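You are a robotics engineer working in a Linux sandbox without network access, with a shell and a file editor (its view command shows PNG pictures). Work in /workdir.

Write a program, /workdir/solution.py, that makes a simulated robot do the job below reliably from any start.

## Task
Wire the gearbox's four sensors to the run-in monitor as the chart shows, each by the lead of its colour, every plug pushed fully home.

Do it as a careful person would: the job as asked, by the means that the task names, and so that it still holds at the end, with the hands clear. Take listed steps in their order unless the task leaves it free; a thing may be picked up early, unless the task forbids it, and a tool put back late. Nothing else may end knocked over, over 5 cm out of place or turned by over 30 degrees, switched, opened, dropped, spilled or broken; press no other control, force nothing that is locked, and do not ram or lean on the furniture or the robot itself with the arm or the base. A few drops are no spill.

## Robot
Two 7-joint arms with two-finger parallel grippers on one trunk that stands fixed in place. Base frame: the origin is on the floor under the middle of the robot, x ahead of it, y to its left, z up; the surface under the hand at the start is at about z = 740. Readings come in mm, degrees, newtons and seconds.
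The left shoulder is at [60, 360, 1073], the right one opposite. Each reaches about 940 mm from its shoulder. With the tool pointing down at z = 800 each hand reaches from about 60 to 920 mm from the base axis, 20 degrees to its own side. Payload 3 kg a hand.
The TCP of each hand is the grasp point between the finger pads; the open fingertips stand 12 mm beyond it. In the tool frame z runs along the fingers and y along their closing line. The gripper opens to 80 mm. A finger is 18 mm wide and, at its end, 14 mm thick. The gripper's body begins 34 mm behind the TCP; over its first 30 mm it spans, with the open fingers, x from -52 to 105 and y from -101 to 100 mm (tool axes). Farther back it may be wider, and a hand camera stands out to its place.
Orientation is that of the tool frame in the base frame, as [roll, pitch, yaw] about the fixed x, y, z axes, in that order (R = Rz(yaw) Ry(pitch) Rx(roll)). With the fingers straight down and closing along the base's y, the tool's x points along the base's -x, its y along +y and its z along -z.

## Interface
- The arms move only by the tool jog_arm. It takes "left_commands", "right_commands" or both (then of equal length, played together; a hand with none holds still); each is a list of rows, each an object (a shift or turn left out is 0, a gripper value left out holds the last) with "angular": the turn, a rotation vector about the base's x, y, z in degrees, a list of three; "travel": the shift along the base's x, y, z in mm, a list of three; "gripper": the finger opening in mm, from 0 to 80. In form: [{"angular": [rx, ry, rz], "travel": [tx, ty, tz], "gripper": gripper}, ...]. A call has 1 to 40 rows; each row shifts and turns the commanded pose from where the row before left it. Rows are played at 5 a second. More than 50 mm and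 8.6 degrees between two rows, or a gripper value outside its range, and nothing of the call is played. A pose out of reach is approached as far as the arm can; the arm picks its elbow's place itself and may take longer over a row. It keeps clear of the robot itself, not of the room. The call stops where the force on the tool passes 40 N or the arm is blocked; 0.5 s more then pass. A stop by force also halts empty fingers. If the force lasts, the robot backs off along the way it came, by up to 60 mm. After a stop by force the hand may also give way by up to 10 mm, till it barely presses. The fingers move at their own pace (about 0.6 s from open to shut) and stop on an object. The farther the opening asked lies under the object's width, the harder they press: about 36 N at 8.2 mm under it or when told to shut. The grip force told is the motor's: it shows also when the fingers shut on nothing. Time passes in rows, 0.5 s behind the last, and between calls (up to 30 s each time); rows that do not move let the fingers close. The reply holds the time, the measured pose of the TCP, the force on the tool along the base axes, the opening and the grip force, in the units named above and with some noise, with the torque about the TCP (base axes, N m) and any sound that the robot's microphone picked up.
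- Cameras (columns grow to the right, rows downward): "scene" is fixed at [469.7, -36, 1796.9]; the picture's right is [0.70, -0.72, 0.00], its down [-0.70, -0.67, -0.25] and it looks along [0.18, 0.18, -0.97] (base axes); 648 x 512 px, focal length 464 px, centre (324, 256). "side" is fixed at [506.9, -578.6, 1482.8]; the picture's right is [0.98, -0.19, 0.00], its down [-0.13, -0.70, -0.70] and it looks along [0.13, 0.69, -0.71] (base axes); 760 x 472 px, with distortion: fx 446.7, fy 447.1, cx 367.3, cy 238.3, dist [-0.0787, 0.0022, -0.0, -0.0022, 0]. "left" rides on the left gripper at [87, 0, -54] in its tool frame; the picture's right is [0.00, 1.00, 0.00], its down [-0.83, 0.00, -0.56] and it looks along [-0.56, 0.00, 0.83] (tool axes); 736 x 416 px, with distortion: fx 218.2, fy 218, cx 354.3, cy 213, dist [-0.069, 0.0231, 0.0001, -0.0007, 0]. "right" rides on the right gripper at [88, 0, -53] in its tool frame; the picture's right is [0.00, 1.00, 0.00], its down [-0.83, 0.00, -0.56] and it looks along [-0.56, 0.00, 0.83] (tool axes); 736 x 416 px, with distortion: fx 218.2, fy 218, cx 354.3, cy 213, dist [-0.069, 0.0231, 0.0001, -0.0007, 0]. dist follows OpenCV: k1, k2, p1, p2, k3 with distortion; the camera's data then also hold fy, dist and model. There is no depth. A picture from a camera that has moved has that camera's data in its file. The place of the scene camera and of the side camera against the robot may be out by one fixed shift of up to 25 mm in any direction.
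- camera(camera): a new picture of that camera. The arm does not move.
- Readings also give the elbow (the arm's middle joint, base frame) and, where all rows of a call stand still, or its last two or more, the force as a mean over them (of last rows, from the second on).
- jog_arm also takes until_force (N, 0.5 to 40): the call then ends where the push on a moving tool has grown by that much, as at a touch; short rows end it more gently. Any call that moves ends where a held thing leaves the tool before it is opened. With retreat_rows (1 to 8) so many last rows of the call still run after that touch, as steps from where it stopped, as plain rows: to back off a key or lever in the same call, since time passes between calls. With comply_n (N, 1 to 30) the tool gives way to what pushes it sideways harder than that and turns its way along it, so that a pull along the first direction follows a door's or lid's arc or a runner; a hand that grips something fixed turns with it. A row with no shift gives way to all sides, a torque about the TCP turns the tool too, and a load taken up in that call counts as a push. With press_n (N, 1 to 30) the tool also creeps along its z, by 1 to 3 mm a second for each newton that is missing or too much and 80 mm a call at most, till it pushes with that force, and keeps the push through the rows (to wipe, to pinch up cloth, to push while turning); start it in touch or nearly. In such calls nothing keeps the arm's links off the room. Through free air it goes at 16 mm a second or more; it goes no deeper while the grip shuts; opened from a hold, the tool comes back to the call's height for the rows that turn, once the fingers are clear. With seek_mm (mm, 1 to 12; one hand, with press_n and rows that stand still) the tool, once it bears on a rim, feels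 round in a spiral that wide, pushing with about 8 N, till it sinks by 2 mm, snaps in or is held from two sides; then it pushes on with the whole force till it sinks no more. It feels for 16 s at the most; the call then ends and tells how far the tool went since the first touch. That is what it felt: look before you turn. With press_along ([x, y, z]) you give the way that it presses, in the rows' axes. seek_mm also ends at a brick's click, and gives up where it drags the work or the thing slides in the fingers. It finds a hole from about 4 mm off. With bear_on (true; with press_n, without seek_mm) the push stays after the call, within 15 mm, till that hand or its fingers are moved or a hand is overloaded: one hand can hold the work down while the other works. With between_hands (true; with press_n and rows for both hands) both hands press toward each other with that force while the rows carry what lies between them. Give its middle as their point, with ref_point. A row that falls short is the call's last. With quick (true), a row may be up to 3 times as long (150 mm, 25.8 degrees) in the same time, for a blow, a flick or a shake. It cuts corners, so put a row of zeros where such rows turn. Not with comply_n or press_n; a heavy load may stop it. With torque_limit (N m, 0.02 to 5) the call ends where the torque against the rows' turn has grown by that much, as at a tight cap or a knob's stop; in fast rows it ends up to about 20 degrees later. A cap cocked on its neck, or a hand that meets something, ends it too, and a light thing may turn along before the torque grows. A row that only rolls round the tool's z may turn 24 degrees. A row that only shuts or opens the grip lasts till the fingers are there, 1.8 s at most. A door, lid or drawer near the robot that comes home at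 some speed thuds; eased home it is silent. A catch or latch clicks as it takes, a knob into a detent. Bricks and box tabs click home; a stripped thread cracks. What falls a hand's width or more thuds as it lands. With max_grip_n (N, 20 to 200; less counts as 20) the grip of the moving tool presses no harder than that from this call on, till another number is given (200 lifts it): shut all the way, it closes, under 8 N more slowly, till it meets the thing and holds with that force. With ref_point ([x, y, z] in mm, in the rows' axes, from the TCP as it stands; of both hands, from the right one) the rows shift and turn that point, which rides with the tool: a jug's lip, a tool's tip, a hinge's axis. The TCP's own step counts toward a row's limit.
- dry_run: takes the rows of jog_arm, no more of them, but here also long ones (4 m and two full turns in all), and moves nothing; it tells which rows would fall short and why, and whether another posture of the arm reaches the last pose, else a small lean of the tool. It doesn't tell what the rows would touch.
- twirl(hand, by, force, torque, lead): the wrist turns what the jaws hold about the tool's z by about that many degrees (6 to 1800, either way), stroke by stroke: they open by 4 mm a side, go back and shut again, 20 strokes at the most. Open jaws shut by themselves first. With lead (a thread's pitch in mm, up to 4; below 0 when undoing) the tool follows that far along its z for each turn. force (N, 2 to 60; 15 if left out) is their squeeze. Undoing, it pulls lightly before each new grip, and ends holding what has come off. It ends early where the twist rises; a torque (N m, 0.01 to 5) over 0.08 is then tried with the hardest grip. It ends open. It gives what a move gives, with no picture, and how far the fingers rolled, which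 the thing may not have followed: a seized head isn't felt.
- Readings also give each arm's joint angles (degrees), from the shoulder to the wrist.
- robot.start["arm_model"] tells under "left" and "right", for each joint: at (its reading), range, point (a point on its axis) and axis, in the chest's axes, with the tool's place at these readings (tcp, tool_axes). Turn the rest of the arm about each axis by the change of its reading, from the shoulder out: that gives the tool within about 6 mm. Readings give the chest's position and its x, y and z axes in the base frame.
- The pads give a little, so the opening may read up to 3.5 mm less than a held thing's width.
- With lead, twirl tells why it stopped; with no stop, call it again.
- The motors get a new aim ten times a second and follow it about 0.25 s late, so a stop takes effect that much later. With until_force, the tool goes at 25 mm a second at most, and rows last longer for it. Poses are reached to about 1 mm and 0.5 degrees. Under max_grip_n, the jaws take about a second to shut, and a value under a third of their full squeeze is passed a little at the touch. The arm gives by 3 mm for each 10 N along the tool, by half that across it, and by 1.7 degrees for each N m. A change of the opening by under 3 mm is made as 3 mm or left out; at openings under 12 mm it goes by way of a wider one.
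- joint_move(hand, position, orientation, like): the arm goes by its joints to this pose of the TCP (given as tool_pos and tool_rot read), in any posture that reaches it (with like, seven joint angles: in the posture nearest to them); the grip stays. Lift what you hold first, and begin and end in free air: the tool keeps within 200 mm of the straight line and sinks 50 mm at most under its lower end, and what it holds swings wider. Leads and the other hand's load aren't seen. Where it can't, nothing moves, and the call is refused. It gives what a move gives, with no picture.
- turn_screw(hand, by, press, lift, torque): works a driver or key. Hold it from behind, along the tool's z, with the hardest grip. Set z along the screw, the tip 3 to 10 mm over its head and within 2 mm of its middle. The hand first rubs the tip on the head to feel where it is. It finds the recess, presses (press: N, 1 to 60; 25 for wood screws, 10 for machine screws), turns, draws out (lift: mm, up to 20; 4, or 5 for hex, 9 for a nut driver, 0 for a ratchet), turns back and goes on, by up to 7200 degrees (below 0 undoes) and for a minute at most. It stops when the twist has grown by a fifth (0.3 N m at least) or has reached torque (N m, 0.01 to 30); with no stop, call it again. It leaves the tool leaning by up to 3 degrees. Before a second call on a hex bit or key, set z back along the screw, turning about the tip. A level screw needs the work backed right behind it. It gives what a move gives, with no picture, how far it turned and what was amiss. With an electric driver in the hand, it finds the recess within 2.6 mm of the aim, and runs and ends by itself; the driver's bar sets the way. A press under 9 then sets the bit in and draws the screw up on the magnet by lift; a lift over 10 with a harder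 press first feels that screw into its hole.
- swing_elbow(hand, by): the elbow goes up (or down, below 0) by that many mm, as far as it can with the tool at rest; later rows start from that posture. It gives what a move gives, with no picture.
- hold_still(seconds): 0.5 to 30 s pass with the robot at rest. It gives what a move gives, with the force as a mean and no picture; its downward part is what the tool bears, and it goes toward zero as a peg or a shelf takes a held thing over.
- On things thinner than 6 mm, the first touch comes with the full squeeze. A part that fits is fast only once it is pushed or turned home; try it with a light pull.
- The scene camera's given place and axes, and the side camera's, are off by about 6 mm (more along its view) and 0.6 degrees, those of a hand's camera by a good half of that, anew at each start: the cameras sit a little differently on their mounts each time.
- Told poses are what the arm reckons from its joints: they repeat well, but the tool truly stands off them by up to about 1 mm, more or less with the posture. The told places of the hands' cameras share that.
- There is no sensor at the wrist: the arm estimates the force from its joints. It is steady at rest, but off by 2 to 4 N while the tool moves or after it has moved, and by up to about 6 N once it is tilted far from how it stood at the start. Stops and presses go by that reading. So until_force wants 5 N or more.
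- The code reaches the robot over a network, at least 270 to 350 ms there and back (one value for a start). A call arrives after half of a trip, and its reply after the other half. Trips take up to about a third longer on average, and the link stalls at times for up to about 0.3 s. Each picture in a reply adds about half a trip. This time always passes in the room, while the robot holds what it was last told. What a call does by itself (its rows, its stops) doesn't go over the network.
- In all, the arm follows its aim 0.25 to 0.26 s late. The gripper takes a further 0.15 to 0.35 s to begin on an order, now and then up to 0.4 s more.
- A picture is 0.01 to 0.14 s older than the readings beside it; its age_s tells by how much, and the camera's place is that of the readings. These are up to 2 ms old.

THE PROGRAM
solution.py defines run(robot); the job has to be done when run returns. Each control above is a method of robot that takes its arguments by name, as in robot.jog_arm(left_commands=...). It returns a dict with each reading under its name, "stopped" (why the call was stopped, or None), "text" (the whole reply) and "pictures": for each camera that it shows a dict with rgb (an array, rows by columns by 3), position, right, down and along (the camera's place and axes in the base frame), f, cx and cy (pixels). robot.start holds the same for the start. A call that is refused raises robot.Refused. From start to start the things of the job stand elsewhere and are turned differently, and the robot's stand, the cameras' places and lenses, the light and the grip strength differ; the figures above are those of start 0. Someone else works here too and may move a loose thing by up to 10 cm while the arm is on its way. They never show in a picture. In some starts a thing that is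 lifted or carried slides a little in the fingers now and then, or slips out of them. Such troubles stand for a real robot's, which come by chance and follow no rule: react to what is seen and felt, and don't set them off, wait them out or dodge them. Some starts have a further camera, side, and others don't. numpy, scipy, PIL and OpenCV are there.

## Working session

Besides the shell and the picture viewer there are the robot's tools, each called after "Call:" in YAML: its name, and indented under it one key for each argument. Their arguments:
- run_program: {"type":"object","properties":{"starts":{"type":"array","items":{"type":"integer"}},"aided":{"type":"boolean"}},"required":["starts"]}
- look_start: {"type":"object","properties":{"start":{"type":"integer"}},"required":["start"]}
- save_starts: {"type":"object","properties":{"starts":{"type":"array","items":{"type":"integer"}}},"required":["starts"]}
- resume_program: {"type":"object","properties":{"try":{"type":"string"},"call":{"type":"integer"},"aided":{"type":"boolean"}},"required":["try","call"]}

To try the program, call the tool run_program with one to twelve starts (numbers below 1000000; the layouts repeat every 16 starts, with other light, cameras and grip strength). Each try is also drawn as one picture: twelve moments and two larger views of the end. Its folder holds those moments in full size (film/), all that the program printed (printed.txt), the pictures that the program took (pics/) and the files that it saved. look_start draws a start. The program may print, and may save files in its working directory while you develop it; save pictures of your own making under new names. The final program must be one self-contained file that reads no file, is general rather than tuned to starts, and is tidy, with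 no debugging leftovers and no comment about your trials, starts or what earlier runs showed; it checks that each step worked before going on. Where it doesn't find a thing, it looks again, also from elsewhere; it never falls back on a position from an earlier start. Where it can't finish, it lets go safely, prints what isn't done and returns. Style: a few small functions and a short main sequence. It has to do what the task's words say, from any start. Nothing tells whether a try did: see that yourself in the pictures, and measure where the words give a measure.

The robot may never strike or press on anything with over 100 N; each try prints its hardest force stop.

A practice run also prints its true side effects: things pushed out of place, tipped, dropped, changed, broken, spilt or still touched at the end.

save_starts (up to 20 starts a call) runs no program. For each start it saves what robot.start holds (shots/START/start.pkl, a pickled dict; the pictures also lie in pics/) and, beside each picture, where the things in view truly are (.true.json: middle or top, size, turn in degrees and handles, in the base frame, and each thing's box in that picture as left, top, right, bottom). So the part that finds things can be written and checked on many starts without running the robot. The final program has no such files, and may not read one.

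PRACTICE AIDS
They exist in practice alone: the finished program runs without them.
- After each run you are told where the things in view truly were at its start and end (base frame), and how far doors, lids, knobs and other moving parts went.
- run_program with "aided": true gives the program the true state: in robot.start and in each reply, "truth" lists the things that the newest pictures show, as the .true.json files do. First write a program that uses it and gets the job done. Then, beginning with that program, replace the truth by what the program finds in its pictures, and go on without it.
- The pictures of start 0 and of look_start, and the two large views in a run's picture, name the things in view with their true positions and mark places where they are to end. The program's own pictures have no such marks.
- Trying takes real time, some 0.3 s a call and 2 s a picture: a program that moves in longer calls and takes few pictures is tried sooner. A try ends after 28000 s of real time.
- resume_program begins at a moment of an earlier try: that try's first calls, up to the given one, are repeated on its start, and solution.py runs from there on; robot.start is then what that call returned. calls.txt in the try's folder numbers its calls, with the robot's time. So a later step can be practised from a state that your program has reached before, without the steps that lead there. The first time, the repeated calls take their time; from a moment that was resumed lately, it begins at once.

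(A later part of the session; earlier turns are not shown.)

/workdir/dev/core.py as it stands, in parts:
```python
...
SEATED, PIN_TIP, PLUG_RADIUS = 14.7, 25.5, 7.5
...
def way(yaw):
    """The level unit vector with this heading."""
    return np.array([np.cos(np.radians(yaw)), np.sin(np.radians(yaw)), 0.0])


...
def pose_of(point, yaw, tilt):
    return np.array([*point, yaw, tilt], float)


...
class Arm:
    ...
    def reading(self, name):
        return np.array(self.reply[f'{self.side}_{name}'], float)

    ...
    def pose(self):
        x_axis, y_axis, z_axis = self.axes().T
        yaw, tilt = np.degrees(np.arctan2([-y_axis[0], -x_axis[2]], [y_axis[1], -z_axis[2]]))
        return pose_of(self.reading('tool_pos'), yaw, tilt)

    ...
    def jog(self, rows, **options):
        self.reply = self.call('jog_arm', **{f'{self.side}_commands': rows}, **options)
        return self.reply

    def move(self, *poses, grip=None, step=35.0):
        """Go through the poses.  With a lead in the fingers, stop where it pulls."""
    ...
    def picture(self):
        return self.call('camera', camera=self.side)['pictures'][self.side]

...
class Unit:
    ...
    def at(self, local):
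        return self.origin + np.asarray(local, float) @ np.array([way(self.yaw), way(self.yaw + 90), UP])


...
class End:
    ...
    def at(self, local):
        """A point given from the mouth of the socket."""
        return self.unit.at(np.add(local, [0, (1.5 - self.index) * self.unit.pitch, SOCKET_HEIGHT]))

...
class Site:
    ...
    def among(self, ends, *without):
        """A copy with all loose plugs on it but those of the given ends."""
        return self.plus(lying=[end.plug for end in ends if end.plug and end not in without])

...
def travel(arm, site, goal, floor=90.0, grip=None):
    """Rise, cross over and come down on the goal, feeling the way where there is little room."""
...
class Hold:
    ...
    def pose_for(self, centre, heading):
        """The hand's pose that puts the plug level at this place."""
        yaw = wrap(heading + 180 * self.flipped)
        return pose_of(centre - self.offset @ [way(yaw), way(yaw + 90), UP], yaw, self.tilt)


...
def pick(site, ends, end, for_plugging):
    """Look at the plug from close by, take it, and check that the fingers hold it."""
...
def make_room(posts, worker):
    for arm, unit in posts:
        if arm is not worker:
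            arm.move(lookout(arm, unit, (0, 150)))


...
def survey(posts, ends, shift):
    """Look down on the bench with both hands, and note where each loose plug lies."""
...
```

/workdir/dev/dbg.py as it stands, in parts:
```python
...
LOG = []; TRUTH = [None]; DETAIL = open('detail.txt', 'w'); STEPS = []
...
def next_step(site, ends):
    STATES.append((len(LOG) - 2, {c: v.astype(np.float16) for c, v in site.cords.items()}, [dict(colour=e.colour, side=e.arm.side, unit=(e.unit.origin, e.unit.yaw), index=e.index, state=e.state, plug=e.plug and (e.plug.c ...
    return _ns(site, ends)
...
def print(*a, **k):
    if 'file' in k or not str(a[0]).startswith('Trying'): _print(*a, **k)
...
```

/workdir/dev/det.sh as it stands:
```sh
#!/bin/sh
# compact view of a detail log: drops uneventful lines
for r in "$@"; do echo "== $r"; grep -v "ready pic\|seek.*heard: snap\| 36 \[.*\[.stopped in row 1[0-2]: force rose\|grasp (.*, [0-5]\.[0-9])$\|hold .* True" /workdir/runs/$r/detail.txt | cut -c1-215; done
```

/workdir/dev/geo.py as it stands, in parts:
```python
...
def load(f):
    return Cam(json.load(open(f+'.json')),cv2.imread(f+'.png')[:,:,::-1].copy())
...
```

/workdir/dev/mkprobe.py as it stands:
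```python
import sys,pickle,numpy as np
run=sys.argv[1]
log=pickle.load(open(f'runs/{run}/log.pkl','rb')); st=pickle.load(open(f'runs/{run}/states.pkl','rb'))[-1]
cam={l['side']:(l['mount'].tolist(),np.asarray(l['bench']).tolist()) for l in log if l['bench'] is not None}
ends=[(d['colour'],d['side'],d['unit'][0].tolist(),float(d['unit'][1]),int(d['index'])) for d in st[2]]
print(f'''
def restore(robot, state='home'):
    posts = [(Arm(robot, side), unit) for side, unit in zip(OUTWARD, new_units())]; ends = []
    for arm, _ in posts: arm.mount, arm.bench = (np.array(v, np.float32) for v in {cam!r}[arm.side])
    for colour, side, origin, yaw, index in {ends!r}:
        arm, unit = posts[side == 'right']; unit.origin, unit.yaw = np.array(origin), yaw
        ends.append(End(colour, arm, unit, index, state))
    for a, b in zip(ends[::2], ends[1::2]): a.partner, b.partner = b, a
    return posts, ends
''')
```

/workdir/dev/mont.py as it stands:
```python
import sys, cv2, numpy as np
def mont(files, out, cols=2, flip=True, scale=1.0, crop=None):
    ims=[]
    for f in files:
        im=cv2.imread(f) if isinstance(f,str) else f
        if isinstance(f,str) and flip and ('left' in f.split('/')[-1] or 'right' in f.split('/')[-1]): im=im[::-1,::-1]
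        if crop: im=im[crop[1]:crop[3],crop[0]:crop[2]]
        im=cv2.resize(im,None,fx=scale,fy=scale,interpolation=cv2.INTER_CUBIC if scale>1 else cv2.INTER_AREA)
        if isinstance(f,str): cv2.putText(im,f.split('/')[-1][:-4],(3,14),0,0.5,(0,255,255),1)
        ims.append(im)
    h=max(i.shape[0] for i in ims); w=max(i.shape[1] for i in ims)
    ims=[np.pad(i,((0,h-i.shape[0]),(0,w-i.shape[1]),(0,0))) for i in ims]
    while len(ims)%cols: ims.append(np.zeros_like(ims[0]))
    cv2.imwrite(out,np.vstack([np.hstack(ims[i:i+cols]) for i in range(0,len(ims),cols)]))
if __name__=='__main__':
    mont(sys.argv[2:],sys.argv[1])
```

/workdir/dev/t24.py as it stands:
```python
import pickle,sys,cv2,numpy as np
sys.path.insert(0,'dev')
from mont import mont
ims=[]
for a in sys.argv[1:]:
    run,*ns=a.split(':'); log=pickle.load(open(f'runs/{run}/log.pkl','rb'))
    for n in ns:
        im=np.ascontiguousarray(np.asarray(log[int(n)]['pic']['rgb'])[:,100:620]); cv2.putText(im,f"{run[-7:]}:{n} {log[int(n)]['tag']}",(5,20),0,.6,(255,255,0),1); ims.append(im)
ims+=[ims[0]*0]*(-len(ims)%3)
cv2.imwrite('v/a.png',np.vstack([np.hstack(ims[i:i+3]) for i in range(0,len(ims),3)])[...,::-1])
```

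Call:
run_program:
  starts: [85,89,90,91,92,93,94,95,96,97,98,99]

```text
start 85: the program ran to its end; ended at 1055 s after 452 calls; force stops 0; side effects: none; picture: runs/035_start85/film.png
truly, at the start (base frame, mm): red lead middle [680.0, 25.0, 743.0]; red plug middle [664.0, 309.0, 747.0], turned 3.0 degrees; red plug middle [694.0, -259.0, 747.0], turned 3.0 degrees; blue lead middle [633.0, 37.0, 743.0]; blue plug middle [629.0, 319.0, 747.0], turned -1.0 degrees; blue plug middle [632.0, -246.0, 747.0], turned 0.0 degrees; yellow lead middle [584.0, 35.0, 743.0]; yellow plug middle [577.0, 320.0, 747.0], turned 2.0 degrees; yellow plug middle [591.0, -250.0, 747.0], turned 2.0 degrees; green lead middle [647.0, 182.0, 744.0]; green plug middle [680.0, 460.0, 747.0], turned -9.0 degrees; green plug middle [602.0, -95.0, 747.0], turned -7.0 degrees
truly, at the end (base frame, mm): red lead middle [658.0, 128.0, 772.0]; red plug middle [719.0, 339.0, 786.0], turned -87.0 degrees; red plug middle [720.0, -86.0, 786.0], turned 90.0 degrees; blue lead middle [596.0, 115.0, 757.0]; blue plug middle [720.0, 280.0, 785.0], turned -91.0 degrees; blue plug middle [720.0, 18.0, 786.0], turned 92.0 degrees; yellow lead middle [603.0, 45.0, 760.0]; yellow plug middle [720.0, 220.0, 786.0], turned -88.0 degrees; yellow plug middle [720.0, -138.0, 786.0], turned 90.0 degrees; green lead middle [600.0, 112.0, 761.0]; green plug middle [720.0, 160.0, 786.0], turned -90.0 degrees; green plug middle [720.0, -34.0, 786.0], turned -90.0 degrees
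All eight plugs are home.
gg rg:move bg:move gm rm yg rg bm ym bg hook P P P P P P P P bg:press bg:press

start 89: the program ran to its end; ended at 1171 s after 467 calls; force stops 0; side effects: none; picture: runs/035_start89/film.png
truly, at the start (base frame, mm): red lead middle [657.0, 106.0, 743.0]; red plug middle [642.0, 390.0, 747.0], turned 4.0 degrees; red plug middle [672.0, -179.0, 747.0], turned 4.0 degrees; blue lead middle [607.0, 39.0, 743.0]; blue plug middle [599.0, 323.0, 747.0], turned 2.0 degrees; blue plug middle [615.0, -246.0, 747.0], turned 2.0 degrees; yellow lead middle [456.0, -27.0, 743.0]; yellow plug middle [508.0, 253.0, 747.0], turned -10.0 degrees; yellow plug middle [404.0, -307.0, 747.0], turned -10.0 degrees; green lead middle [533.0, 207.0, 743.0]; green plug middle [562.0, 490.0, 747.0], turned -5.0 degrees; green plug middle [505.0, -76.0, 747.0], turned -5.0 degrees
truly, at the end (base frame, mm): red lead middle [576.0, 128.0, 760.0]; red plug middle [670.0, 340.0, 786.0], turned -88.0 degrees; red plug middle [670.0, -86.0, 786.0], turned 91.0 degrees; blue lead middle [552.0, 123.0, 758.0]; blue plug middle [670.0, 280.0, 786.0], turned -90.0 degrees; blue plug middle [670.0, 18.0, 786.0], turned 91.0 degrees; yellow lead middle [551.0, 41.0, 762.0]; yellow plug middle [670.0, 220.0, 785.0], turned -85.0 degrees; yellow plug middle [670.0, -138.0, 786.0], turned 90.0 degrees; green lead middle [536.0, 79.0, 757.0]; green plug middle [670.0, 160.0, 786.0], turned -89.0 degrees; green plug middle [670.0, -34.0, 786.0], turned 91.0 degrees
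All eight plugs are home.
rm:drag gm:move rm m bm gg rg:move bg:move rm rg gm ym yg bg P P P P P P P P

start 90: the program ran to its end; ended at 1079 s after 433 calls; force stops 1, the hardest at 40 N; side effects: none; picture: runs/035_start90/film.png
truly, at the start (base frame, mm): red lead middle [654.0, 82.0, 743.0]; red plug middle [612.0, 364.0, 747.0], turned 9.0 degrees; red plug middle [696.0, -199.0, 747.0], turned 9.0 degrees; blue lead middle [593.0, 207.0, 743.0]; blue plug middle [581.0, 492.0, 747.0], turned 3.0 degrees; blue plug middle [604.0, -77.0, 747.0], turned 3.0 degrees; yellow lead middle [507.0, 17.0, 743.0]; yellow plug middle [520.0, 301.0, 747.0], turned -2.0 degrees; yellow plug middle [495.0, -268.0, 747.0], turned -2.0 degrees; green lead middle [470.0, 115.0, 743.0]; green plug middle [415.0, 394.0, 747.0], turned 12.0 degrees; green plug middle [527.0, -163.0, 747.0], turned 9.0 degrees
truly, at the end (base frame, mm): red lead middle [581.0, 173.0, 759.0]; red plug middle [670.0, 390.0, 786.0], turned -91.0 degrees; red plug middle [670.0, -36.0, 786.0], turned 90.0 degrees; blue lead middle [535.0, 205.0, 756.0]; blue plug middle [670.0, 330.0, 786.0], turned -89.0 degrees; blue plug middle [670.0, 68.0, 786.0], turned 90.0 degrees; yellow lead middle [554.0, 95.0, 758.0]; yellow plug middle [670.0, 270.0, 786.0], turned -90.0 degrees; yellow plug middle [670.0, -88.0, 786.0], turned 92.0 degrees; green lead middle [541.0, 121.0, 759.0]; green plug middle [670.0, 210.0, 786.0], turned -90.0 degrees; green plug middle [670.0, 16.0, 786.0], turned 90.0 degrees
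All eight plugs are home.
bm rm m gg rm ym yg rg m bg rg gm nosnap gm P P P P P P P P

start 91: the program ran to its end; ended at 942 s after 398 calls; force stops 0; side effects: none; picture: runs/035_start91/film.png
truly, at the start (base frame, mm): red lead middle [581.0, 63.0, 743.0]; red plug middle [584.0, 348.0, 747.0], turned 0.0 degrees; red plug middle [578.0, -221.0, 747.0], turned 0.0 degrees; blue lead middle [480.0, 27.0, 743.0]; blue plug middle [539.0, 303.0, 747.0], turned -7.0 degrees; blue plug middle [439.0, -254.0, 747.0], turned -11.0 degrees; yellow lead middle [495.0, 95.0, 743.0]; yellow plug middle [483.0, 377.0, 747.0], turned 3.0 degrees; yellow plug middle [506.0, -187.0, 747.0], turned 2.0 degrees; green lead middle [361.0, 40.0, 743.0]; green plug middle [366.0, 324.0, 747.0], turned -1.0 degrees; green plug middle [356.0, -245.0, 747.0], turned -1.0 degrees
truly, at the end (base frame, mm): red lead middle [524.0, 125.0, 763.0]; red plug middle [620.0, 340.0, 786.0], turned -88.0 degrees; red plug middle [620.0, -86.0, 786.0], turned 90.0 degrees; blue lead middle [503.0, 113.0, 759.0]; blue plug middle [620.0, 280.0, 786.0], turned -87.0 degrees; blue plug middle [620.0, 18.0, 786.0], turned 90.0 degrees; yellow lead middle [506.0, 58.0, 758.0]; yellow plug middle [620.0, 220.0, 786.0], turned -90.0 degrees; yellow plug middle [620.0, -138.0, 786.0], turned 90.0 degrees; green lead middle [480.0, 73.0, 759.0]; green plug middle [620.0, 160.0, 786.0], turned -90.0 degrees; green plug middle [620.0, -34.0, 786.0], turned 91.0 degrees
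All eight plugs are home.
rg:move rm gg yg bm bg rg ym gm P P P P P P P P rm:press

start 92: the program ran to its end; ended at 987 s after 393 calls; force stops 0; side effects: none; picture: runs/035_start92/film.png
truly, at the start (base frame, mm): red lead middle [561.0, 48.0, 743.0]; red plug middle [578.0, 332.0, 747.0], turned -3.0 degrees; red plug middle [542.0, -236.0, 747.0], turned -3.0 degrees; blue lead middle [548.0, 215.0, 743.0]; blue plug middle [581.0, 498.0, 747.0], turned -6.0 degrees; blue plug middle [517.0, -68.0, 747.0], turned -6.0 degrees; yellow lead middle [498.0, 119.0, 743.0]; yellow plug middle [509.0, 403.0, 747.0], turned -2.0 degrees; yellow plug middle [488.0, -166.0, 747.0], turned -2.0 degrees; green lead middle [385.0, 162.0, 743.0]; green plug middle [363.0, 446.0, 747.0], turned 5.0 degrees; green plug middle [406.0, -121.0, 747.0], turned 5.0 degrees
truly, at the end (base frame, mm): red lead middle [524.0, 178.0, 764.0]; red plug middle [620.0, 390.0, 786.0], turned -88.0 degrees; red plug middle [620.0, -36.0, 786.0], turned 90.0 degrees; blue lead middle [494.0, 181.0, 759.0]; blue plug middle [620.0, 330.0, 786.0], turned -88.0 degrees; blue plug middle [620.0, 68.0, 786.0], turned 91.0 degrees; yellow lead middle [504.0, 107.0, 758.0]; yellow plug middle [620.0, 270.0, 786.0], turned -87.0 degrees; yellow plug middle [620.0, -88.0, 786.0], turned 91.0 degrees; green lead middle [479.0, 114.0, 759.0]; green plug middle [620.0, 210.0, 786.0], turned -89.0 degrees; green plug middle [620.0, 16.0, 786.0], turned 90.0 degrees
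All eight plugs are home.
rg:move bg bm m rm yg rg bm gm gg ym P P P P P P P P

start 93: the program ran to its end; ended at 1934 s after 678 calls; force stops 11, the hardest at 46 N; side effects: none; picture: runs/035_start93/film.png
truly, at the start (base frame, mm): red lead middle [576.0, -119.0, 743.0]; red plug middle [550.0, 164.0, 747.0], turned 6.0 degrees; red plug middle [602.0, -403.0, 747.0], turned 6.0 degrees; blue lead middle [677.0, 98.0, 743.0]; blue plug middle [693.0, 383.0, 747.0], turned -6.0 degrees; blue plug middle [664.0, -186.0, 747.0], turned -2.0 degrees; yellow lead middle [634.0, -113.0, 743.0]; yellow plug middle [658.0, 161.0, 747.0], turned -21.0 degrees; yellow plug middle [649.0, -394.0, 747.0], turned 3.0 degrees; green lead middle [605.0, -28.0, 743.0]; green plug middle [605.0, 253.0, 747.0], turned -8.0 degrees; green plug middle [615.0, -311.0, 747.0], turned 1.0 degrees
truly, at the end (base frame, mm): red lead middle [572.0, 22.0, 761.0]; red plug middle [670.0, 240.0, 785.0], turned -89.0 degrees; red plug middle [670.0, -186.0, 785.0], turned 94.0 degrees; blue lead middle [575.0, 45.0, 768.0]; blue plug middle [670.0, 180.0, 786.0], turned 88.0 degrees; blue plug middle [670.0, -82.0, 786.0], turned 90.0 degrees; yellow lead middle [559.0, -77.0, 757.0]; yellow plug middle [670.0, 120.0, 786.0], turned -90.0 degrees; yellow plug middle [670.0, -238.0, 786.0], turned 90.0 degrees; green lead middle [555.0, -31.0, 759.0]; green plug middle [670.0, 60.0, 786.0], turned -90.0 degrees; green plug middle [670.0, -134.0, 786.0], turned -90.0 degrees
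All eight plugs are home.
bm:drag yg:move bm:move ym rg:move T yg gg rm rg bg bm nosnap bm nosnap bm nosnap bm nosnap bm nosnap bm nosnap bm gm P P P P P P P P

start 94: the program ran to its end; ended at 937 s after 371 calls; force stops 0; side effects: none; picture: runs/035_start94/film.png
truly, at the start (base frame, mm): red lead middle [701.0, -26.0, 743.0]; red plug middle [738.0, 257.0, 747.0], turned -7.0 degrees; red plug middle [665.0, -308.0, 747.0], turned -7.0 degrees; blue lead middle [609.0, -48.0, 743.0]; blue plug middle [551.0, 220.0, 747.0], turned 38.0 degrees; blue plug middle [575.0, -327.0, 747.0], turned -9.0 degrees; yellow lead middle [664.0, 99.0, 743.0]; yellow plug middle [690.0, 383.0, 747.0], turned -2.0 degrees; yellow plug middle [635.0, -185.0, 747.0], turned -5.0 degrees; green lead middle [597.0, 126.0, 743.0]; green plug middle [624.0, 409.0, 747.0], turned -5.0 degrees; green plug middle [571.0, -158.0, 747.0], turned -5.0 degrees
truly, at the end (base frame, mm): red lead middle [689.0, 59.0, 757.0]; red plug middle [770.0, 290.0, 786.0], turned -89.0 degrees; red plug middle [770.0, -136.0, 786.0], turned 90.0 degrees; blue lead middle [643.0, 67.0, 759.0]; blue plug middle [770.0, 230.0, 786.0], turned -90.0 degrees; blue plug middle [770.0, -32.0, 786.0], turned 90.0 degrees; yellow lead middle [681.0, 28.0, 760.0]; yellow plug middle [770.0, 170.0, 786.0], turned -90.0 degrees; yellow plug middle [770.0, -188.0, 786.0], turned -90.0 degrees; green lead middle [637.0, 37.0, 759.0]; green plug middle [770.0, 110.0, 786.0], turned -88.0 degrees; green plug middle [770.0, -84.0, 786.0], turned 91.0 degrees
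All eight plugs are home.
rg:move bm bg yg gg gm ym rm rg P P P P P P P P

start 95: the program ran to its end; ended at 1000 s after 394 calls; force stops 0; side effects: none; picture: runs/035_start95/film.png
truly, at the start (base frame, mm): red lead middle [582.0, 16.0, 743.0]; red plug middle [583.0, 299.0, 747.0], turned 12.0 degrees; red plug middle [574.0, -268.0, 747.0], turned 0.0 degrees; blue lead middle [504.0, -31.0, 743.0]; blue plug middle [578.0, 222.0, 747.0], turned -32.0 degrees; blue plug middle [502.0, -307.0, 747.0], turned 1.0 degrees; yellow lead middle [498.0, 89.0, 743.0]; yellow plug middle [518.0, 368.0, 747.0], turned -7.0 degrees; yellow plug middle [471.0, -187.0, 747.0], turned 6.0 degrees; green lead middle [417.0, 67.0, 743.0]; green plug middle [412.0, 352.0, 747.0], turned 1.0 degrees; green plug middle [422.0, -218.0, 747.0], turned 1.0 degrees
truly, at the end (base frame, mm): red lead middle [522.0, 78.0, 761.0]; red plug middle [620.0, 290.0, 786.0], turned -87.0 degrees; red plug middle [620.0, -136.0, 786.0], turned 91.0 degrees; blue lead middle [496.0, 74.0, 757.0]; blue plug middle [620.0, 230.0, 786.0], turned -90.0 degrees; blue plug middle [620.0, -32.0, 786.0], turned 91.0 degrees; yellow lead middle [518.0, 19.0, 759.0]; yellow plug middle [620.0, 170.0, 786.0], turned -90.0 degrees; yellow plug middle [620.0, -188.0, 786.0], turned 90.0 degrees; green lead middle [478.0, 15.0, 760.0]; green plug middle [620.0, 110.0, 786.0], turned -90.0 degrees; green plug middle [620.0, -84.0, 786.0], turned 90.0 degrees
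All eight plugs are home.
rm:move bm bg rg m rm gm yg ym rg gg P P P P P P P P

start 96: the program ran to its end; ended at 1076 s after 441 calls; force stops 0; side effects: none; picture: runs/035_start96/film.png
truly, at the start (base frame, mm): red lead middle [574.0, 76.0, 743.0]; red plug middle [614.0, 358.0, 747.0], turned -8.0 degrees; red plug middle [535.0, -205.0, 747.0], turned -8.0 degrees; blue lead middle [611.0, 174.0, 743.0]; blue plug middle [647.0, 457.0, 747.0], turned -7.0 degrees; blue plug middle [576.0, -108.0, 747.0], turned -7.0 degrees; yellow lead middle [493.0, 22.0, 743.0]; yellow plug middle [535.0, 304.0, 747.0], turned -8.0 degrees; yellow plug middle [451.0, -259.0, 747.0], turned -8.0 degrees; green lead middle [463.0, 125.0, 743.0]; green plug middle [496.0, 408.0, 747.0], turned -6.0 degrees; green plug middle [430.0, -158.0, 747.0], turned -6.0 degrees
truly, at the end (base frame, mm): red lead middle [569.0, 175.0, 762.0]; red plug middle [670.0, 390.0, 786.0], turned -89.0 degrees; red plug middle [670.0, -36.0, 785.0], turned 93.0 degrees; blue lead middle [546.0, 217.0, 756.0]; blue plug middle [670.0, 330.0, 786.0], turned -88.0 degrees; blue plug middle [670.0, 68.0, 786.0], turned 92.0 degrees; yellow lead middle [564.0, 104.0, 756.0]; yellow plug middle [670.0, 270.0, 786.0], turned -90.0 degrees; yellow plug middle [670.0, -88.0, 786.0], turned 90.0 degrees; green lead middle [530.0, 123.0, 759.0]; green plug middle [670.0, 210.0, 786.0], turned -90.0 degrees; green plug middle [670.0, 16.0, 786.0], turned 90.0 degrees
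All eight plugs are home.
yg:move bg:move gg bm ym rm yg m rg:move yg bg rg gm P P P P P P P P

start 97: the program ran to its end; ended at 1032 s after 407 calls; force stops 2, the hardest at 41 N; side effects: none; picture: runs/035_start97/film.png
truly, at the start (base frame, mm): red lead middle [645.0, 79.0, 743.0]; red plug middle [588.0, 357.0, 747.0], turned 19.0 degrees; red plug middle [671.0, -205.0, 747.0], turned 5.0 degrees; blue lead middle [608.0, 146.0, 743.0]; blue plug middle [641.0, 429.0, 747.0], turned -1.0 degrees; blue plug middle [574.0, -136.0, 747.0], turned -6.0 degrees; yellow lead middle [502.0, 7.0, 743.0]; yellow plug middle [526.0, 291.0, 747.0], turned -4.0 degrees; yellow plug middle [477.0, -277.0, 747.0], turned -5.0 degrees; green lead middle [489.0, 99.0, 743.0]; green plug middle [508.0, 384.0, 747.0], turned -3.0 degrees; green plug middle [469.0, -184.0, 747.0], turned -4.0 degrees
truly, at the end (base frame, mm): red lead middle [584.0, 114.0, 758.0]; red plug middle [670.0, 340.0, 786.0], turned -90.0 degrees; red plug middle [669.0, -86.0, 785.0], turned 95.0 degrees; blue lead middle [562.0, 188.0, 759.0]; blue plug middle [670.0, 280.0, 785.0], turned -87.0 degrees; blue plug middle [670.0, 18.0, 785.0], turned 93.0 degrees; yellow lead middle [562.0, 60.0, 756.0]; yellow plug middle [670.0, 220.0, 786.0], turned -88.0 degrees; yellow plug middle [670.0, -138.0, 786.0], turned 93.0 degrees; green lead middle [535.0, 85.0, 756.0]; green plug middle [670.0, 160.0, 786.0], turned -89.0 degrees; green plug middle [670.0, -34.0, 786.0], turned 91.0 degrees
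All eight plugs are home.
bg:move bm rm m gg gm ym yg rm rg bg P P P P P P P P

start 98: the program ran to its end; ended at 1090 s after 432 calls; force stops 3, the hardest at 42 N; side effects: none; picture: runs/035_start98/film.png
truly, at the start (base frame, mm): red lead middle [558.0, -93.0, 743.0]; red plug middle [555.0, 189.0, 747.0], turned -1.0 degrees; red plug middle [560.0, -376.0, 747.0], turned 1.0 degrees; blue lead middle [619.0, -8.0, 743.0]; blue plug middle [603.0, 276.0, 747.0], turned 4.0 degrees; blue plug middle [634.0, -293.0, 747.0], turned 4.0 degrees; yellow lead middle [567.0, 86.0, 743.0]; yellow plug middle [597.0, 366.0, 747.0], turned -5.0 degrees; yellow plug middle [528.0, -191.0, 747.0], turned 0.0 degrees; green lead middle [453.0, -119.0, 743.0]; green plug middle [445.0, 166.0, 747.0], turned 2.0 degrees; green plug middle [462.0, -403.0, 747.0], turned 2.0 degrees
truly, at the end (base frame, mm): red lead middle [573.0, 21.0, 760.0]; red plug middle [670.0, 240.0, 786.0], turned -88.0 degrees; red plug middle [670.0, -186.0, 786.0], turned 92.0 degrees; blue lead middle [559.0, 56.0, 759.0]; blue plug middle [670.0, 180.0, 786.0], turned -90.0 degrees; blue plug middle [670.0, -82.0, 786.0], turned -93.0 degrees; yellow lead middle [562.0, -37.0, 761.0]; yellow plug middle [670.0, 120.0, 786.0], turned -90.0 degrees; yellow plug middle [670.0, -238.0, 786.0], turned 90.0 degrees; green lead middle [530.0, -27.0, 759.0]; green plug middle [670.0, 60.0, 786.0], turned -89.0 degrees; green plug middle [670.0, -134.0, 786.0], turned 90.0 degrees
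All eight plugs are home.
rg:move bm nosnap gg yg bm bg m ym rm rg bg gm P P P P P P P P

start 99: the program ran to its end; ended at 911 s after 369 calls; force stops 2, the hardest at 43 N; side effects: none; picture: runs/035_start99/film.png
truly, at the start (base frame, mm): red lead middle [662.0, -1.0, 743.0]; red plug middle [657.0, 284.0, 747.0], turned 2.0 degrees; red plug middle [668.0, -285.0, 747.0], turned 1.0 degrees; blue lead middle [564.0, 0.0, 743.0]; blue plug middle [608.0, 281.0, 747.0], turned -8.0 degrees; blue plug middle [521.0, -281.0, 747.0], turned -8.0 degrees; yellow lead middle [514.0, 6.0, 743.0]; yellow plug middle [622.0, 261.0, 748.0], turned -43.0 degrees; yellow plug middle [455.0, -272.0, 747.0], turned -11.0 degrees; green lead middle [558.0, 181.0, 743.0]; green plug middle [581.0, 465.0, 747.0], turned -4.0 degrees; green plug middle [535.0, -103.0, 747.0], turned -4.0 degrees
truly, at the end (base frame, mm): red lead middle [624.0, 127.0, 764.0]; red plug middle [720.0, 340.0, 786.0], turned -90.0 degrees; red plug middle [720.0, -86.0, 786.0], turned 90.0 degrees; blue lead middle [601.0, 112.0, 757.0]; blue plug middle [720.0, 280.0, 786.0], turned -89.0 degrees; blue plug middle [720.0, 18.0, 786.0], turned 91.0 degrees; yellow lead middle [602.0, 46.0, 760.0]; yellow plug middle [720.0, 220.0, 786.0], turned -89.0 degrees; yellow plug middle [720.0, -138.0, 786.0], turned 91.0 degrees; green lead middle [608.0, 118.0, 762.0]; green plug middle [720.0, 160.0, 786.0], turned -89.0 degrees; green plug middle [720.0, -34.0, 786.0], turned 90.0 degrees
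All eight plugs are home.
rg:move bm gm rm ym yg bg gg rg P P P P P P P P
```

```bash
cd /workdir; sh dev/det.sh 035_start93 | sed -n '22,100p' | cut -c1-175 | sed 's/(the readings are from after the stop)//'; sh dev/det.sh 035_start85 | tail -12 | cut -c1-175;  tail -12 runs/035_start97/detail.txt | cut -c1-175
```

```text
   hold [ 3.   0.  -9.6] False 12.6
     jog l 377.3 12 [550.8 162.5 799.4  93.7   0.1] [ 0.1  1.1 -0.8] 0.0 ['stopped in row 5: the held thing left the tool']
   TROUBLE the left arm stopped in row 5 (left hand): the held thing left the tool; the commanded pose is now the measure
   inspect pic29 ym:-3.6
t=414.6 pic31 rg[-135,20]93 rm[-89,237]-69 yg[-191,-12]110 gg[-82,101]88 gm[-106,157]-86 bg[-315,273]139 bm[-159,-63]-81
  -> plug yg
t=480.0 pic34 rg[-134,20]93 rm[-89,237]-69 gg[-81,101]86 gm[-106,156]-88 bg[-315,274]140 bm[-159,-63]-81
  -> plug gg
t=548.5 pic37 rg[-141,20]92 rm[-89,237]-69 gm[-112,135]-85 bg[-315,273]139 bm[-159,-63]-81
  -> plug rm
t=619.1 pic40 rg[-146,9]96 gm[-112,140]-87 bg[-315,274]140 bm[-159,-63]-82
  -> plug rg
   grasp ([-11.0, 0.0, 6.680526635148869, 0.0, 10.0], 19.3)
t=685.5 pic43 gm[-111,139]-85 bg[-251,249]-168 bm[-181,-221]-132
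  -> plug bg
t=760.4 pic46 gm[-111,139]-87 bm[-181,-221]-133
  -> plug bm
   grasp ([-9.0, 0.0, 8.192304845413265, -70.0, 30.0], 6.3)
     jog r 823.6 seek [667.3 -83.2 787.4  -0.   35.7] [-26.7  -0.6   2.1] 12.9 ['went [27.2, -1.1, -7.2]']
     jog r 825.6 36 [668.9 -83.4 786.4  -0.   35.3] [-7.  -2.1  3.5] 12.9 ['stopped in row 6: force passed its limit at 43 N ']
     jog r 842.0 seek [669.2 -86.8 797.3  -0.6  32.5] [-2.5 -2.2  0.8] 12.9 ['went [5.3, -4.2, 3.6]', 'stopped in row 5: sank']
     jog r 845.3 36 [669.4 -86.9 797.3  -0.7  32.4] [-8.9 -2.4  5.1] 12.9 ['stopped in row 2: force passed its limit at 42 N ']
   NOT IN
     jog r 862.0 10 [ 495.2 -212.3  768.5  -90.3   30.3] [ 0.5 -1.5  6.6] 12.9 ['stopped in row 7: force rose']
   laid [-190,52] [769.5 -90.3  30.2]
t=888.9 pic49 gm[-109,160]-73 bm[-159,74]-2
  -> plug bm
     jog r 946.3 seek [663.8 -82.  786.8  -0.2  30.5] [-4.4 -1.2  0.6] 12.9 ['went [2.7, 1.1, -7.3]', 'stopped in row 5: sank']
     jog r 949.1 36 [663.8 -82.  786.8  -0.2  30.5] [-6.4 -2.9  3.9] 12.9 ['stopped in row 9: force rose']
     jog r 951.0 36 [663.8 -82.  786.8  -0.1  30.5] [-4.1 -2.3  2.6] 12.9 ['stopped in row 4: force passed its limit at 40 N ']
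     jog r 972.1 seek [663.7 -82.  786.8   0.2  30.6] [-2.1  0.8  1.1] 12.9 ['went [2.6, 0.2, -7.2]', 'stopped in row 5: sank']
     jog r 974.8 36 [663.9 -81.9 786.9   0.   30.6] [-6.1  0.5  4.6] 12.9 ['stopped in row 9: force rose']
     jog r 977.0 36 [663.9 -81.9 786.9  -0.1  30.6] [-5.6 -0.6  1.9] 12.9 ['stopped in row 4: force rose']
   NOT IN
   laid [-190,67] [757.3 -89.6  30.1]
t=1022.7 pic52 gm[-110,155]-70 bm[-191,58]-76
  -> plug bm
     jog r 1081.9 seek [654.3 -79.5 797.2  -0.2  29.8] [-8.6  1.5  1.5] 12.9 ['went [3.3, 2.3, 2.3]']
     jog r 1085.7 36 [663.2 -79.7 789.6  -0.2  30.1] [-1.6  0.8  1.5] 12.9 ['stopped in row 14: force passed its limit at 43 N ']
     jog r 1113.6 seek [664.9 -76.4 796.7   0.1  30.4] [-6.8  1.   0.2] 12.9 ['went [0.1, 6.5, 1.1]']
     jog r 1116.3 36 [666.4 -76.1 795.9  -0.3  31.5] [-4.5 -2.3  3.3] 12.9 ['stopped in row 8: force passed its limit at 42 N ']
   NOT IN
     jog r 1135.8 10 [ 495.6 -249.8  766.8  -90.    30.1] [-0.9  1.   6.7] 12.9 ['stopped in row 9: force rose']
   laid [-190,89] [767.9 -90.   30. ]
t=1163.1 pic55 gm[-110,154]-82 bm[-184,82]-81
  -> plug bm
     jog r 1222.3 seek [653.9 -85.6 795.4  -0.1  29.9] [-8.1  1.8  2. ] 13.3 ['went [2.2, -3.0, 0.2]']
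     jog r 1226.3 36 [664.9 -85.5 792.4  -0.2  31.4] [-5.8 -0.7  2.1] 12.9 ['stopped in row 14: force passed its limit at 41 N ']
     jog r 1253.8 seek [665.4 -87.7 797.4  -0.4  29.9] [-8.1  0.   1.8] 12.9 ['went [1.7, -4.2, 1.9]']
     jog r 1256.3 36 [665.9 -88.  796.9  -0.6  30.6] [-9.5 -0.6  3.8] 12.9 ['stopped in row 8: force passed its limit at 43 N ']
   NOT IN
     jog r 1275.8 10 [ 505.3 -269.4  768.9  -90.2   30.1] [ 1.3 -0.2  6.7] 12.9 ['stopped in row 7: force rose']
   laid [-180,108] [769.8 -90.2  30.1]
t=1303.0 pic58 gm[-110,154]-82 bm[-174,86]-73
  -> plug bm
     jog r 1362.5 seek [656.  -82.7 791.9  -0.5  29.8] [-8.3 -2.1  0.6] 12.9 ['went [5.9, 0.4, -2.3]']
     jog r 1366.3 36 [664.3 -82.1 786.5  -0.3  30.7] [-6.3 -0.8  2.1] 12.9 ['stopped in row 14: force passed its limit at 42 N ']
     jog r 1394.1 seek [664.9 -76.6 799.   -0.4  29.6] [-6.4 -0.4 -0.9] 12.9 ['went [0.0, 5.5, 2.6]']
     jog r 1397.9 36 [667.7 -76.2 797.4  -0.6  30.9] [-5.2 -2.1  2.9] 12.9 ['stopped in row 2: force passed its limit at 46 N ']
   NOT IN
     jog r 1416.4 10 [ 515.4 -290.1  769.   -89.9   30.1] [-0.7  0.1  7.4] 12.9 ['stopped in row 7: force rose']
   laid [-170,129] [770.7 -89.9  30. ]
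t=1443.9 pic61 gm[-110,155]-71 bm[-160,104]-56
  -> plug bm
     jog r 1503.2 seek [654.6 -83.  792.   -0.4  30. ] [-12.3  -1.4   0.3] 12.9 ['went [0.1, 0.3, -3.0]']
     jog r 1506.7 36 [662.2 -82.  784.2  -0.2  28.9] [-7.1  0.6  5.7] 12.9 ['stopped in row 14: force passed its limit at 40 N ']
     jog r 1508.6 36 [663.3 -81.7 781.7  -0.2  30. ] [-10.9  -1.2   5.1] 12.9 ['stopped in row 5: force rose']
     jog r 1534.3 seek [663.2 -84.  801.2  -0.2  30.1] [-9.   3.1  1.6] 12.9 ['went [0.0, -0.9, 6.6]']
     jog r 1538.2 36 [667.2 -84.1 797.1  -0.2  30.5] [-4.8 -1.3  1.8] 12.9 ['stopped in row 2: force passed its limit at 43 N ']
   NOT IN
     jog r 1558.8 10 [ 455.  -269.4  767.5  -89.8   29.6] [-2.   1.2  5.3] 12.9 ['stopped in row 7: force rose']
   laid [-230,108] [767.6 -89.8  29.6]
t=1585.8 pic64 gm[-109,155]-71 bm[-211,77]-81
  -> plug bm
t=1656.7 pic67 gm[-110,154]-78
  -> plug gm
t=1724.5 pic70 
     jog r 1861.6 36 [ 660.1 -134.2  794.    -0.5   29.3] [-5.3  0.   2. ] 12.9 ['stopped in row 9: force rose']
     jog r 1883.4 36 [ 659.3 -186.8  795.     0.1   29.6] [-6.   0.4  2.8] 12.9 ['stopped in row 9: force rose']
  -> plug bg
   grasp ([-11.0, 0.0, 7.65449273936192, -10.0, 20.0], 14.7)
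     jog l 705.2 10 [699.8 281.9 850.5  -0.   18.1] [ 0.6  7.9 -3.7] 24.1 ['stopped in row 3: force rose']
     jog l 706.7 10 [700.5 282.2 852.5  -0.   17.7] [ 1.   7.3 -5.6] 23.9 ['stopped in row 2: force rose']
   UNHOOKED [ 701.5  280.8 1009.7  109.5    0.5]
t=732.5 pic45 
     jog r 909.4 36 [ 709.7 -138.   795.1    0.2   29.2] [-6.4  1.1  0.4] 12.8 ['stopped in row 9: force rose']
   inspect pic47 rg:-0.8 rm:-1.2 yg:-0.6 ym:-1.5 gg:-0.8 gm:-0.8 bg:1.3 bm:-1.0
t=944.6 pic49 
   inspect pic51 rg:-0.9 rm:-1.1 yg:-1.0 ym:-1.4 gg:-1.2 gm:-0.6 bg:0.7 bm:-1.0
t=1004.0 pic53 
   inspect pic55 rg:-0.4 rm:-1.3 yg:-0.5 ym:-1.7 gg:-0.8 gm:-0.8 bg:1.0 bm:-1.0
   hold [11.   0.  -8.4] True 12.9
     jog l 801.8 seek [658.9 280.3 794.4  -0.4  17.1] [-1.1 -0.4  0.6] 12.9 ['went [7.9, 0.1, 0.7]', 'heard: snap', 'stopped in row 5: sank']
t=825.0 pic45 
     jog l 847.0 36 [660.  339.8 794.7   0.1  29. ] [-2.7  1.2  2.9] 12.9 ['stopped in row 10: force rose']
     jog l 867.1 36 [659.8 279.8 794.8   0.1  29.8] [-0.4  1.8  4.3] 12.9 ['stopped in row 10: force rose']
     jog l 887.2 36 [659.2 219.9 793.8  -0.4  29.7] [-2.8 -3.4  6.3] 12.9 ['stopped in row 10: force rose']
     jog l 907.6 36 [660.2 159.7 795.5  -0.1  29. ] [-2.4  2.2  4.4] 12.9 ['stopped in row 10: force rose']
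     jog r 940.5 36 [659.4  18.2 793.9   0.1  29.2] [-3.4 -0.7  3.5] 12.9 ['stopped in row 10: force rose']
     jog r 961.9 36 [659.6 -34.1 793.2   0.3  29.5] [-2.5 -0.5  3.6] 12.9 ['stopped in row 10: force rose']
     jog r 983.4 36 [660.8 -85.9 794.    0.3  29.5] [-2.3 -0.3  3.1] 12.9 ['stopped in row 11: force rose']
     jog r 1004.8 36 [ 660.2 -138.1  793.4    0.3   28.7] [-4.5  0.3  4. ] 12.9 ['stopped in row 10: force rose']
   inspect pic47 rg:0.3 rm:0.3 yg:0.2 ym:-0.1 gg:-0.0 gm:-0.2 bg:0.8 bm:-0.1
```

```bash
cd /workdir; python - <<'E'
import pickle
log=pickle.load(open('runs/035_start93/log.pkl','rb')); print([(l['n'],l['tag'][:4],l['side'][0]) for l in log[44:68]])
E
python dev/t24.py 035_start93:47:48:50:51:53:54:56:57:65
```

```text
[(44, 'surv', 'r'), (45, 'pick', 'l'), (46, 'surv', 'l'), (47, 'surv', 'r'), (48, 'pick', 'r'), (49, 'surv', 'l'), (50, 'surv', 'r'), (51, 'pick', 'r'), (52, 'surv', 'l'), (53, 'surv', 'r'), (54, 'pick', 'r'), (55, 'surv', 'l'), (56, 'surv', 'r'), (57, 'pick', 'r'), (58, 'surv', 'l'), (59, 'surv', 'r'), (60, 'pick', 'r'), (61, 'surv', 'l'), (62, 'surv', 'r'), (63, 'pick', 'r'), (64, 'surv', 'l'), (65, 'surv', 'r'), (66, 'pick', 'r'), (67, 'surv', 'l')]
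```

View /workdir/v/a.png

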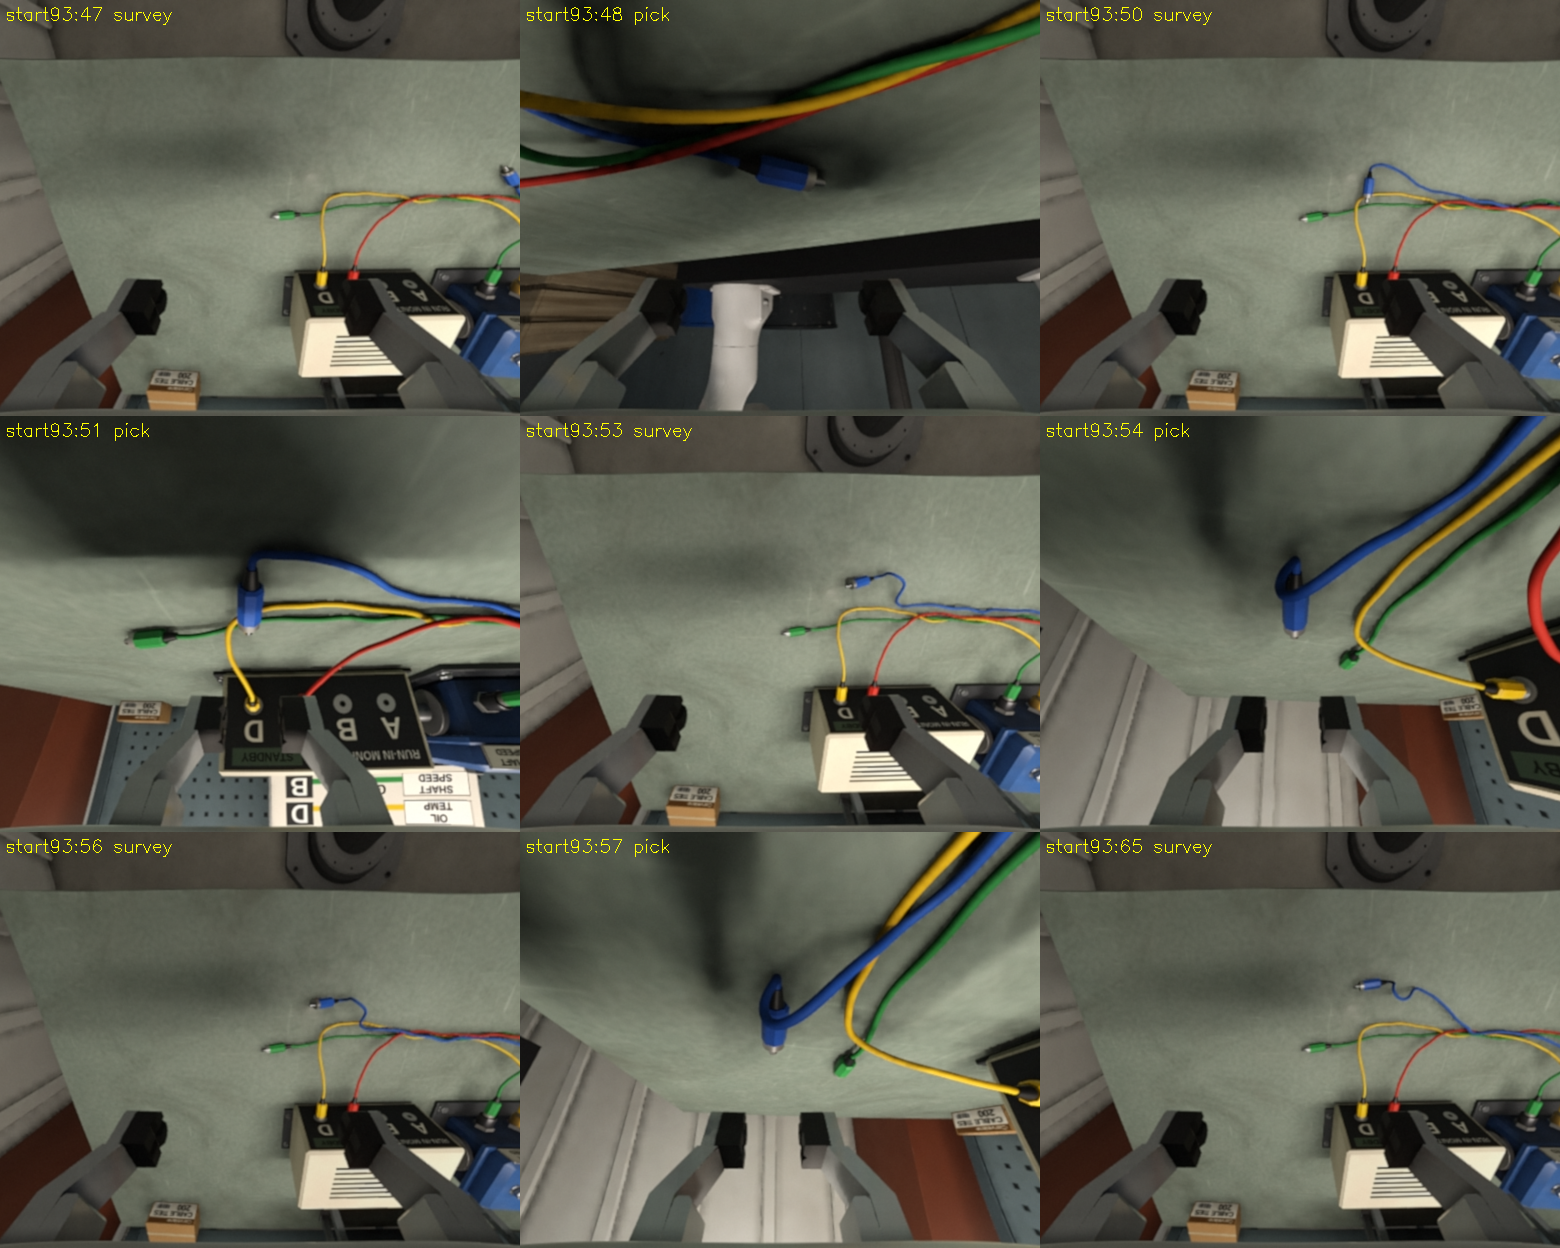

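```bash
cd /workdir; grep -n "102[0-4]\.\|116[1-4]\.\|130[1-4]\.\|144[2-5]\." runs/035_start93/calls.txt | cut -d: -f2; sed -i "s/st=pickle.load(open(f'runs\/{run}\/states.pkl','rb'))\[-1\]/st=[s for s in pickle.load(open(f'runs\/{run}\/states.pkl','rb')) if len(sys.argv)<3 or s[0]<=int(sys.argv[2])][-1]/; s/int(d\['index'\])) for/int(d['index']),d['state']) for/; s/for colour, side, origin, yaw, index in/for colour, side, origin, yaw, index, was in/; s/index, state))/index, state or was))/" dev/mkprobe.py
cat > dev/probe_side.py <<'E'
def side_view(posts, end, tag):
    other = posts[0][0] if end.arm is posts[1][0] else posts[1][0]
    other.picture(); LOG[-1].update(tag=tag, target=end.arm.pose())
    ts = [t for t in TRUTH[0] if 'plug' in t['name'] and end.colour in t['name']]
    t = min(ts, key=lambda t: np.linalg.norm(t['centre'] - end.arm.pose()[:3])) if ts else None
    print(tag, len(LOG) - 1, end.arm.pose(), end.arm.reading('width'), t and {k: v for k, v in t.items() if k not in ('name', 'box', 'boxes')})
def _run(robot):
    posts, ends = restore(robot, None)
    site = survey(posts, ends, (0, 0))
    end, _ = next_step(site, ends); arm = end.arm; left = posts[0][0]
    make_room(posts, arm)
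    hold = pick(site, ends, end, True)
    arm.picture(); LOG[-1].update(tag='held')
    axis = way(end.unit.yaw)
    ready = hold.pose_for(end.at([-PIN_TIP - 20, 0, 0.5]), end.unit.yaw)
    travel(arm, site.among(ends, end), ready - [*(25 * axis), 0, 0])
    arm.picture(); LOG[-1].update(tag='before')
    left.move(pose_of(ready[:3] + [-40, 260, 150], 0, 0), pose_of(ready[:3] + [-40, 230, 110], -90, 45))
    side_view(posts, end, 'side')
    arm.move(ready); arm.picture(); LOG[-1].update(tag='ready'); side_view(posts, end, 'side ready')
    r = arm.jog([{}] * 5, press_n=30, seek_mm=3, press_along=axis.tolist()); print(r['text'][-700:])
    side_view(posts, end, 'after seek')
E
cat dev/core.py dev/dbg.py > solution.py; python dev/mkprobe.py 035_start93 52 >> solution.py; cat dev/probe_side.py >> solution.py
```

```text
380 1021.4 s jog_arm
381 1022.7 s joint_move
382 1023.1 s camera
383 1023.6 s camera
418 1161.5 s jog_arm
419 1163.1 s joint_move
420 1163.4 s camera
421 1164.0 s camera
456 1301.8 s jog_arm
457 1303.0 s joint_move
458 1303.3 s camera
459 1303.9 s camera
494 1442.7 s jog_arm
495 1443.9 s joint_move
496 1444.3 s camera
497 1444.9 s camera
```

Call:
resume_program:
  try: "035_start93"
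  call: 419
  aided: true

```text
start 93: the program ran to its end; ended at 1242 s after 30 calls; force stops 5, the hardest at 43 N; side effects: mw blue lead b is still touched; picture: runs/036_start93/film.png
truly, at the start (base frame, mm): red lead middle [576.0, -119.0, 743.0]; red plug middle [550.0, 164.0, 747.0], turned 6.0 degrees; red plug middle [602.0, -403.0, 747.0], turned 6.0 degrees; blue lead middle [677.0, 98.0, 743.0]; blue plug middle [693.0, 383.0, 747.0], turned -6.0 degrees; blue plug middle [664.0, -186.0, 747.0], turned -2.0 degrees; yellow lead middle [634.0, -113.0, 743.0]; yellow plug middle [658.0, 161.0, 747.0], turned -21.0 degrees; yellow plug middle [649.0, -394.0, 747.0], turned 3.0 degrees; green lead middle [605.0, -28.0, 743.0]; green plug middle [605.0, 253.0, 747.0], turned -8.0 degrees; green plug middle [615.0, -311.0, 747.0], turned 1.0 degrees
truly, at the end (base frame, mm): red lead middle [572.0, 21.0, 758.0]; red plug middle [669.0, 239.0, 786.0], turned -87.0 degrees; red plug middle [669.0, -186.0, 785.0], turned 93.0 degrees; blue lead middle [571.0, 63.0, 766.0]; blue plug middle [670.0, 180.0, 786.0], turned 89.0 degrees; blue plug middle [661.0, -83.0, 785.0], turned 99.0 degrees; yellow lead middle [569.0, -85.0, 757.0]; yellow plug middle [670.0, 120.0, 786.0], turned -89.0 degrees; yellow plug middle [670.0, -238.0, 786.0], turned 92.0 degrees; green lead middle [566.0, -50.0, 752.0]; green plug middle [670.0, 60.0, 786.0], turned -90.0 degrees; green plug middle [575.0, -314.0, 747.0], turned -170.0 degrees
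side 5 [604.6 -82.6 795.4  -0.5  30.2] 12.9 {'centre': [609.0, -82.0, 789.0], 'size': [15.0, 15.0, 50.0], 'yaw': 99.0, 'tilt': 106, 'foot_top_z': [772.0, 805.0]}
side ready 7 [629.1 -82.9 795.3   0.1  29.8] 12.9 {'centre': [635.0, -83.0, 789.0], 'size': [15.0, 15.0, 50.0], 'yaw': 99.0, 'tilt': 105, 'foot_top_z': [773.0, 805.0]}
joint angles: [44.4, 21.7, -33.9, 124.1, 75.5, 58.4, -131.7]
left_elbow: [221.0, 267.0, 1340.9]
right_tool_pos: [656.0, -83.0, 791.4]
right_tool_rot: [-179.6, 29.6, -179.9]
right_wrist_force: [-10.1, -3.9, 2.4]
right_mean force: [-8.14, 0.08, 1.6]
right_torque: [0.27, 0.13, 0.01]
right_width: 12.9
right_grasp_force: 43.1
right_joint angles: [59.3, 47.4, -27.8, 114.3, 42.9, -0.3, 0.7]
right_elbow: [237.1, -136.9, 1233.0]
right joints allow a turn about the tool's z of: [140.0, -300.0]
the right tool went since the first touch: [0.2, -0.1, -3.0]
chest position: [-0.4, 0.0, 1072.9]
chest axes: [[1.0, 0.0, 0.0003], [0.0, 1.0, -0.0001], [-0.0003, 0.0001, 1.0]]
stops so far: 5, the hardest at 43 N
after seek 9 [656.  -83.  791.4  -0.1  29.6] 12.9 {'centre': [661.0, -83.0, 785.0], 'size': [15.0, 15.0, 50.0], 'yaw': 99.0, 'tilt': 106, 'foot_top_z': [768.0, 802.0]}
bm
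```

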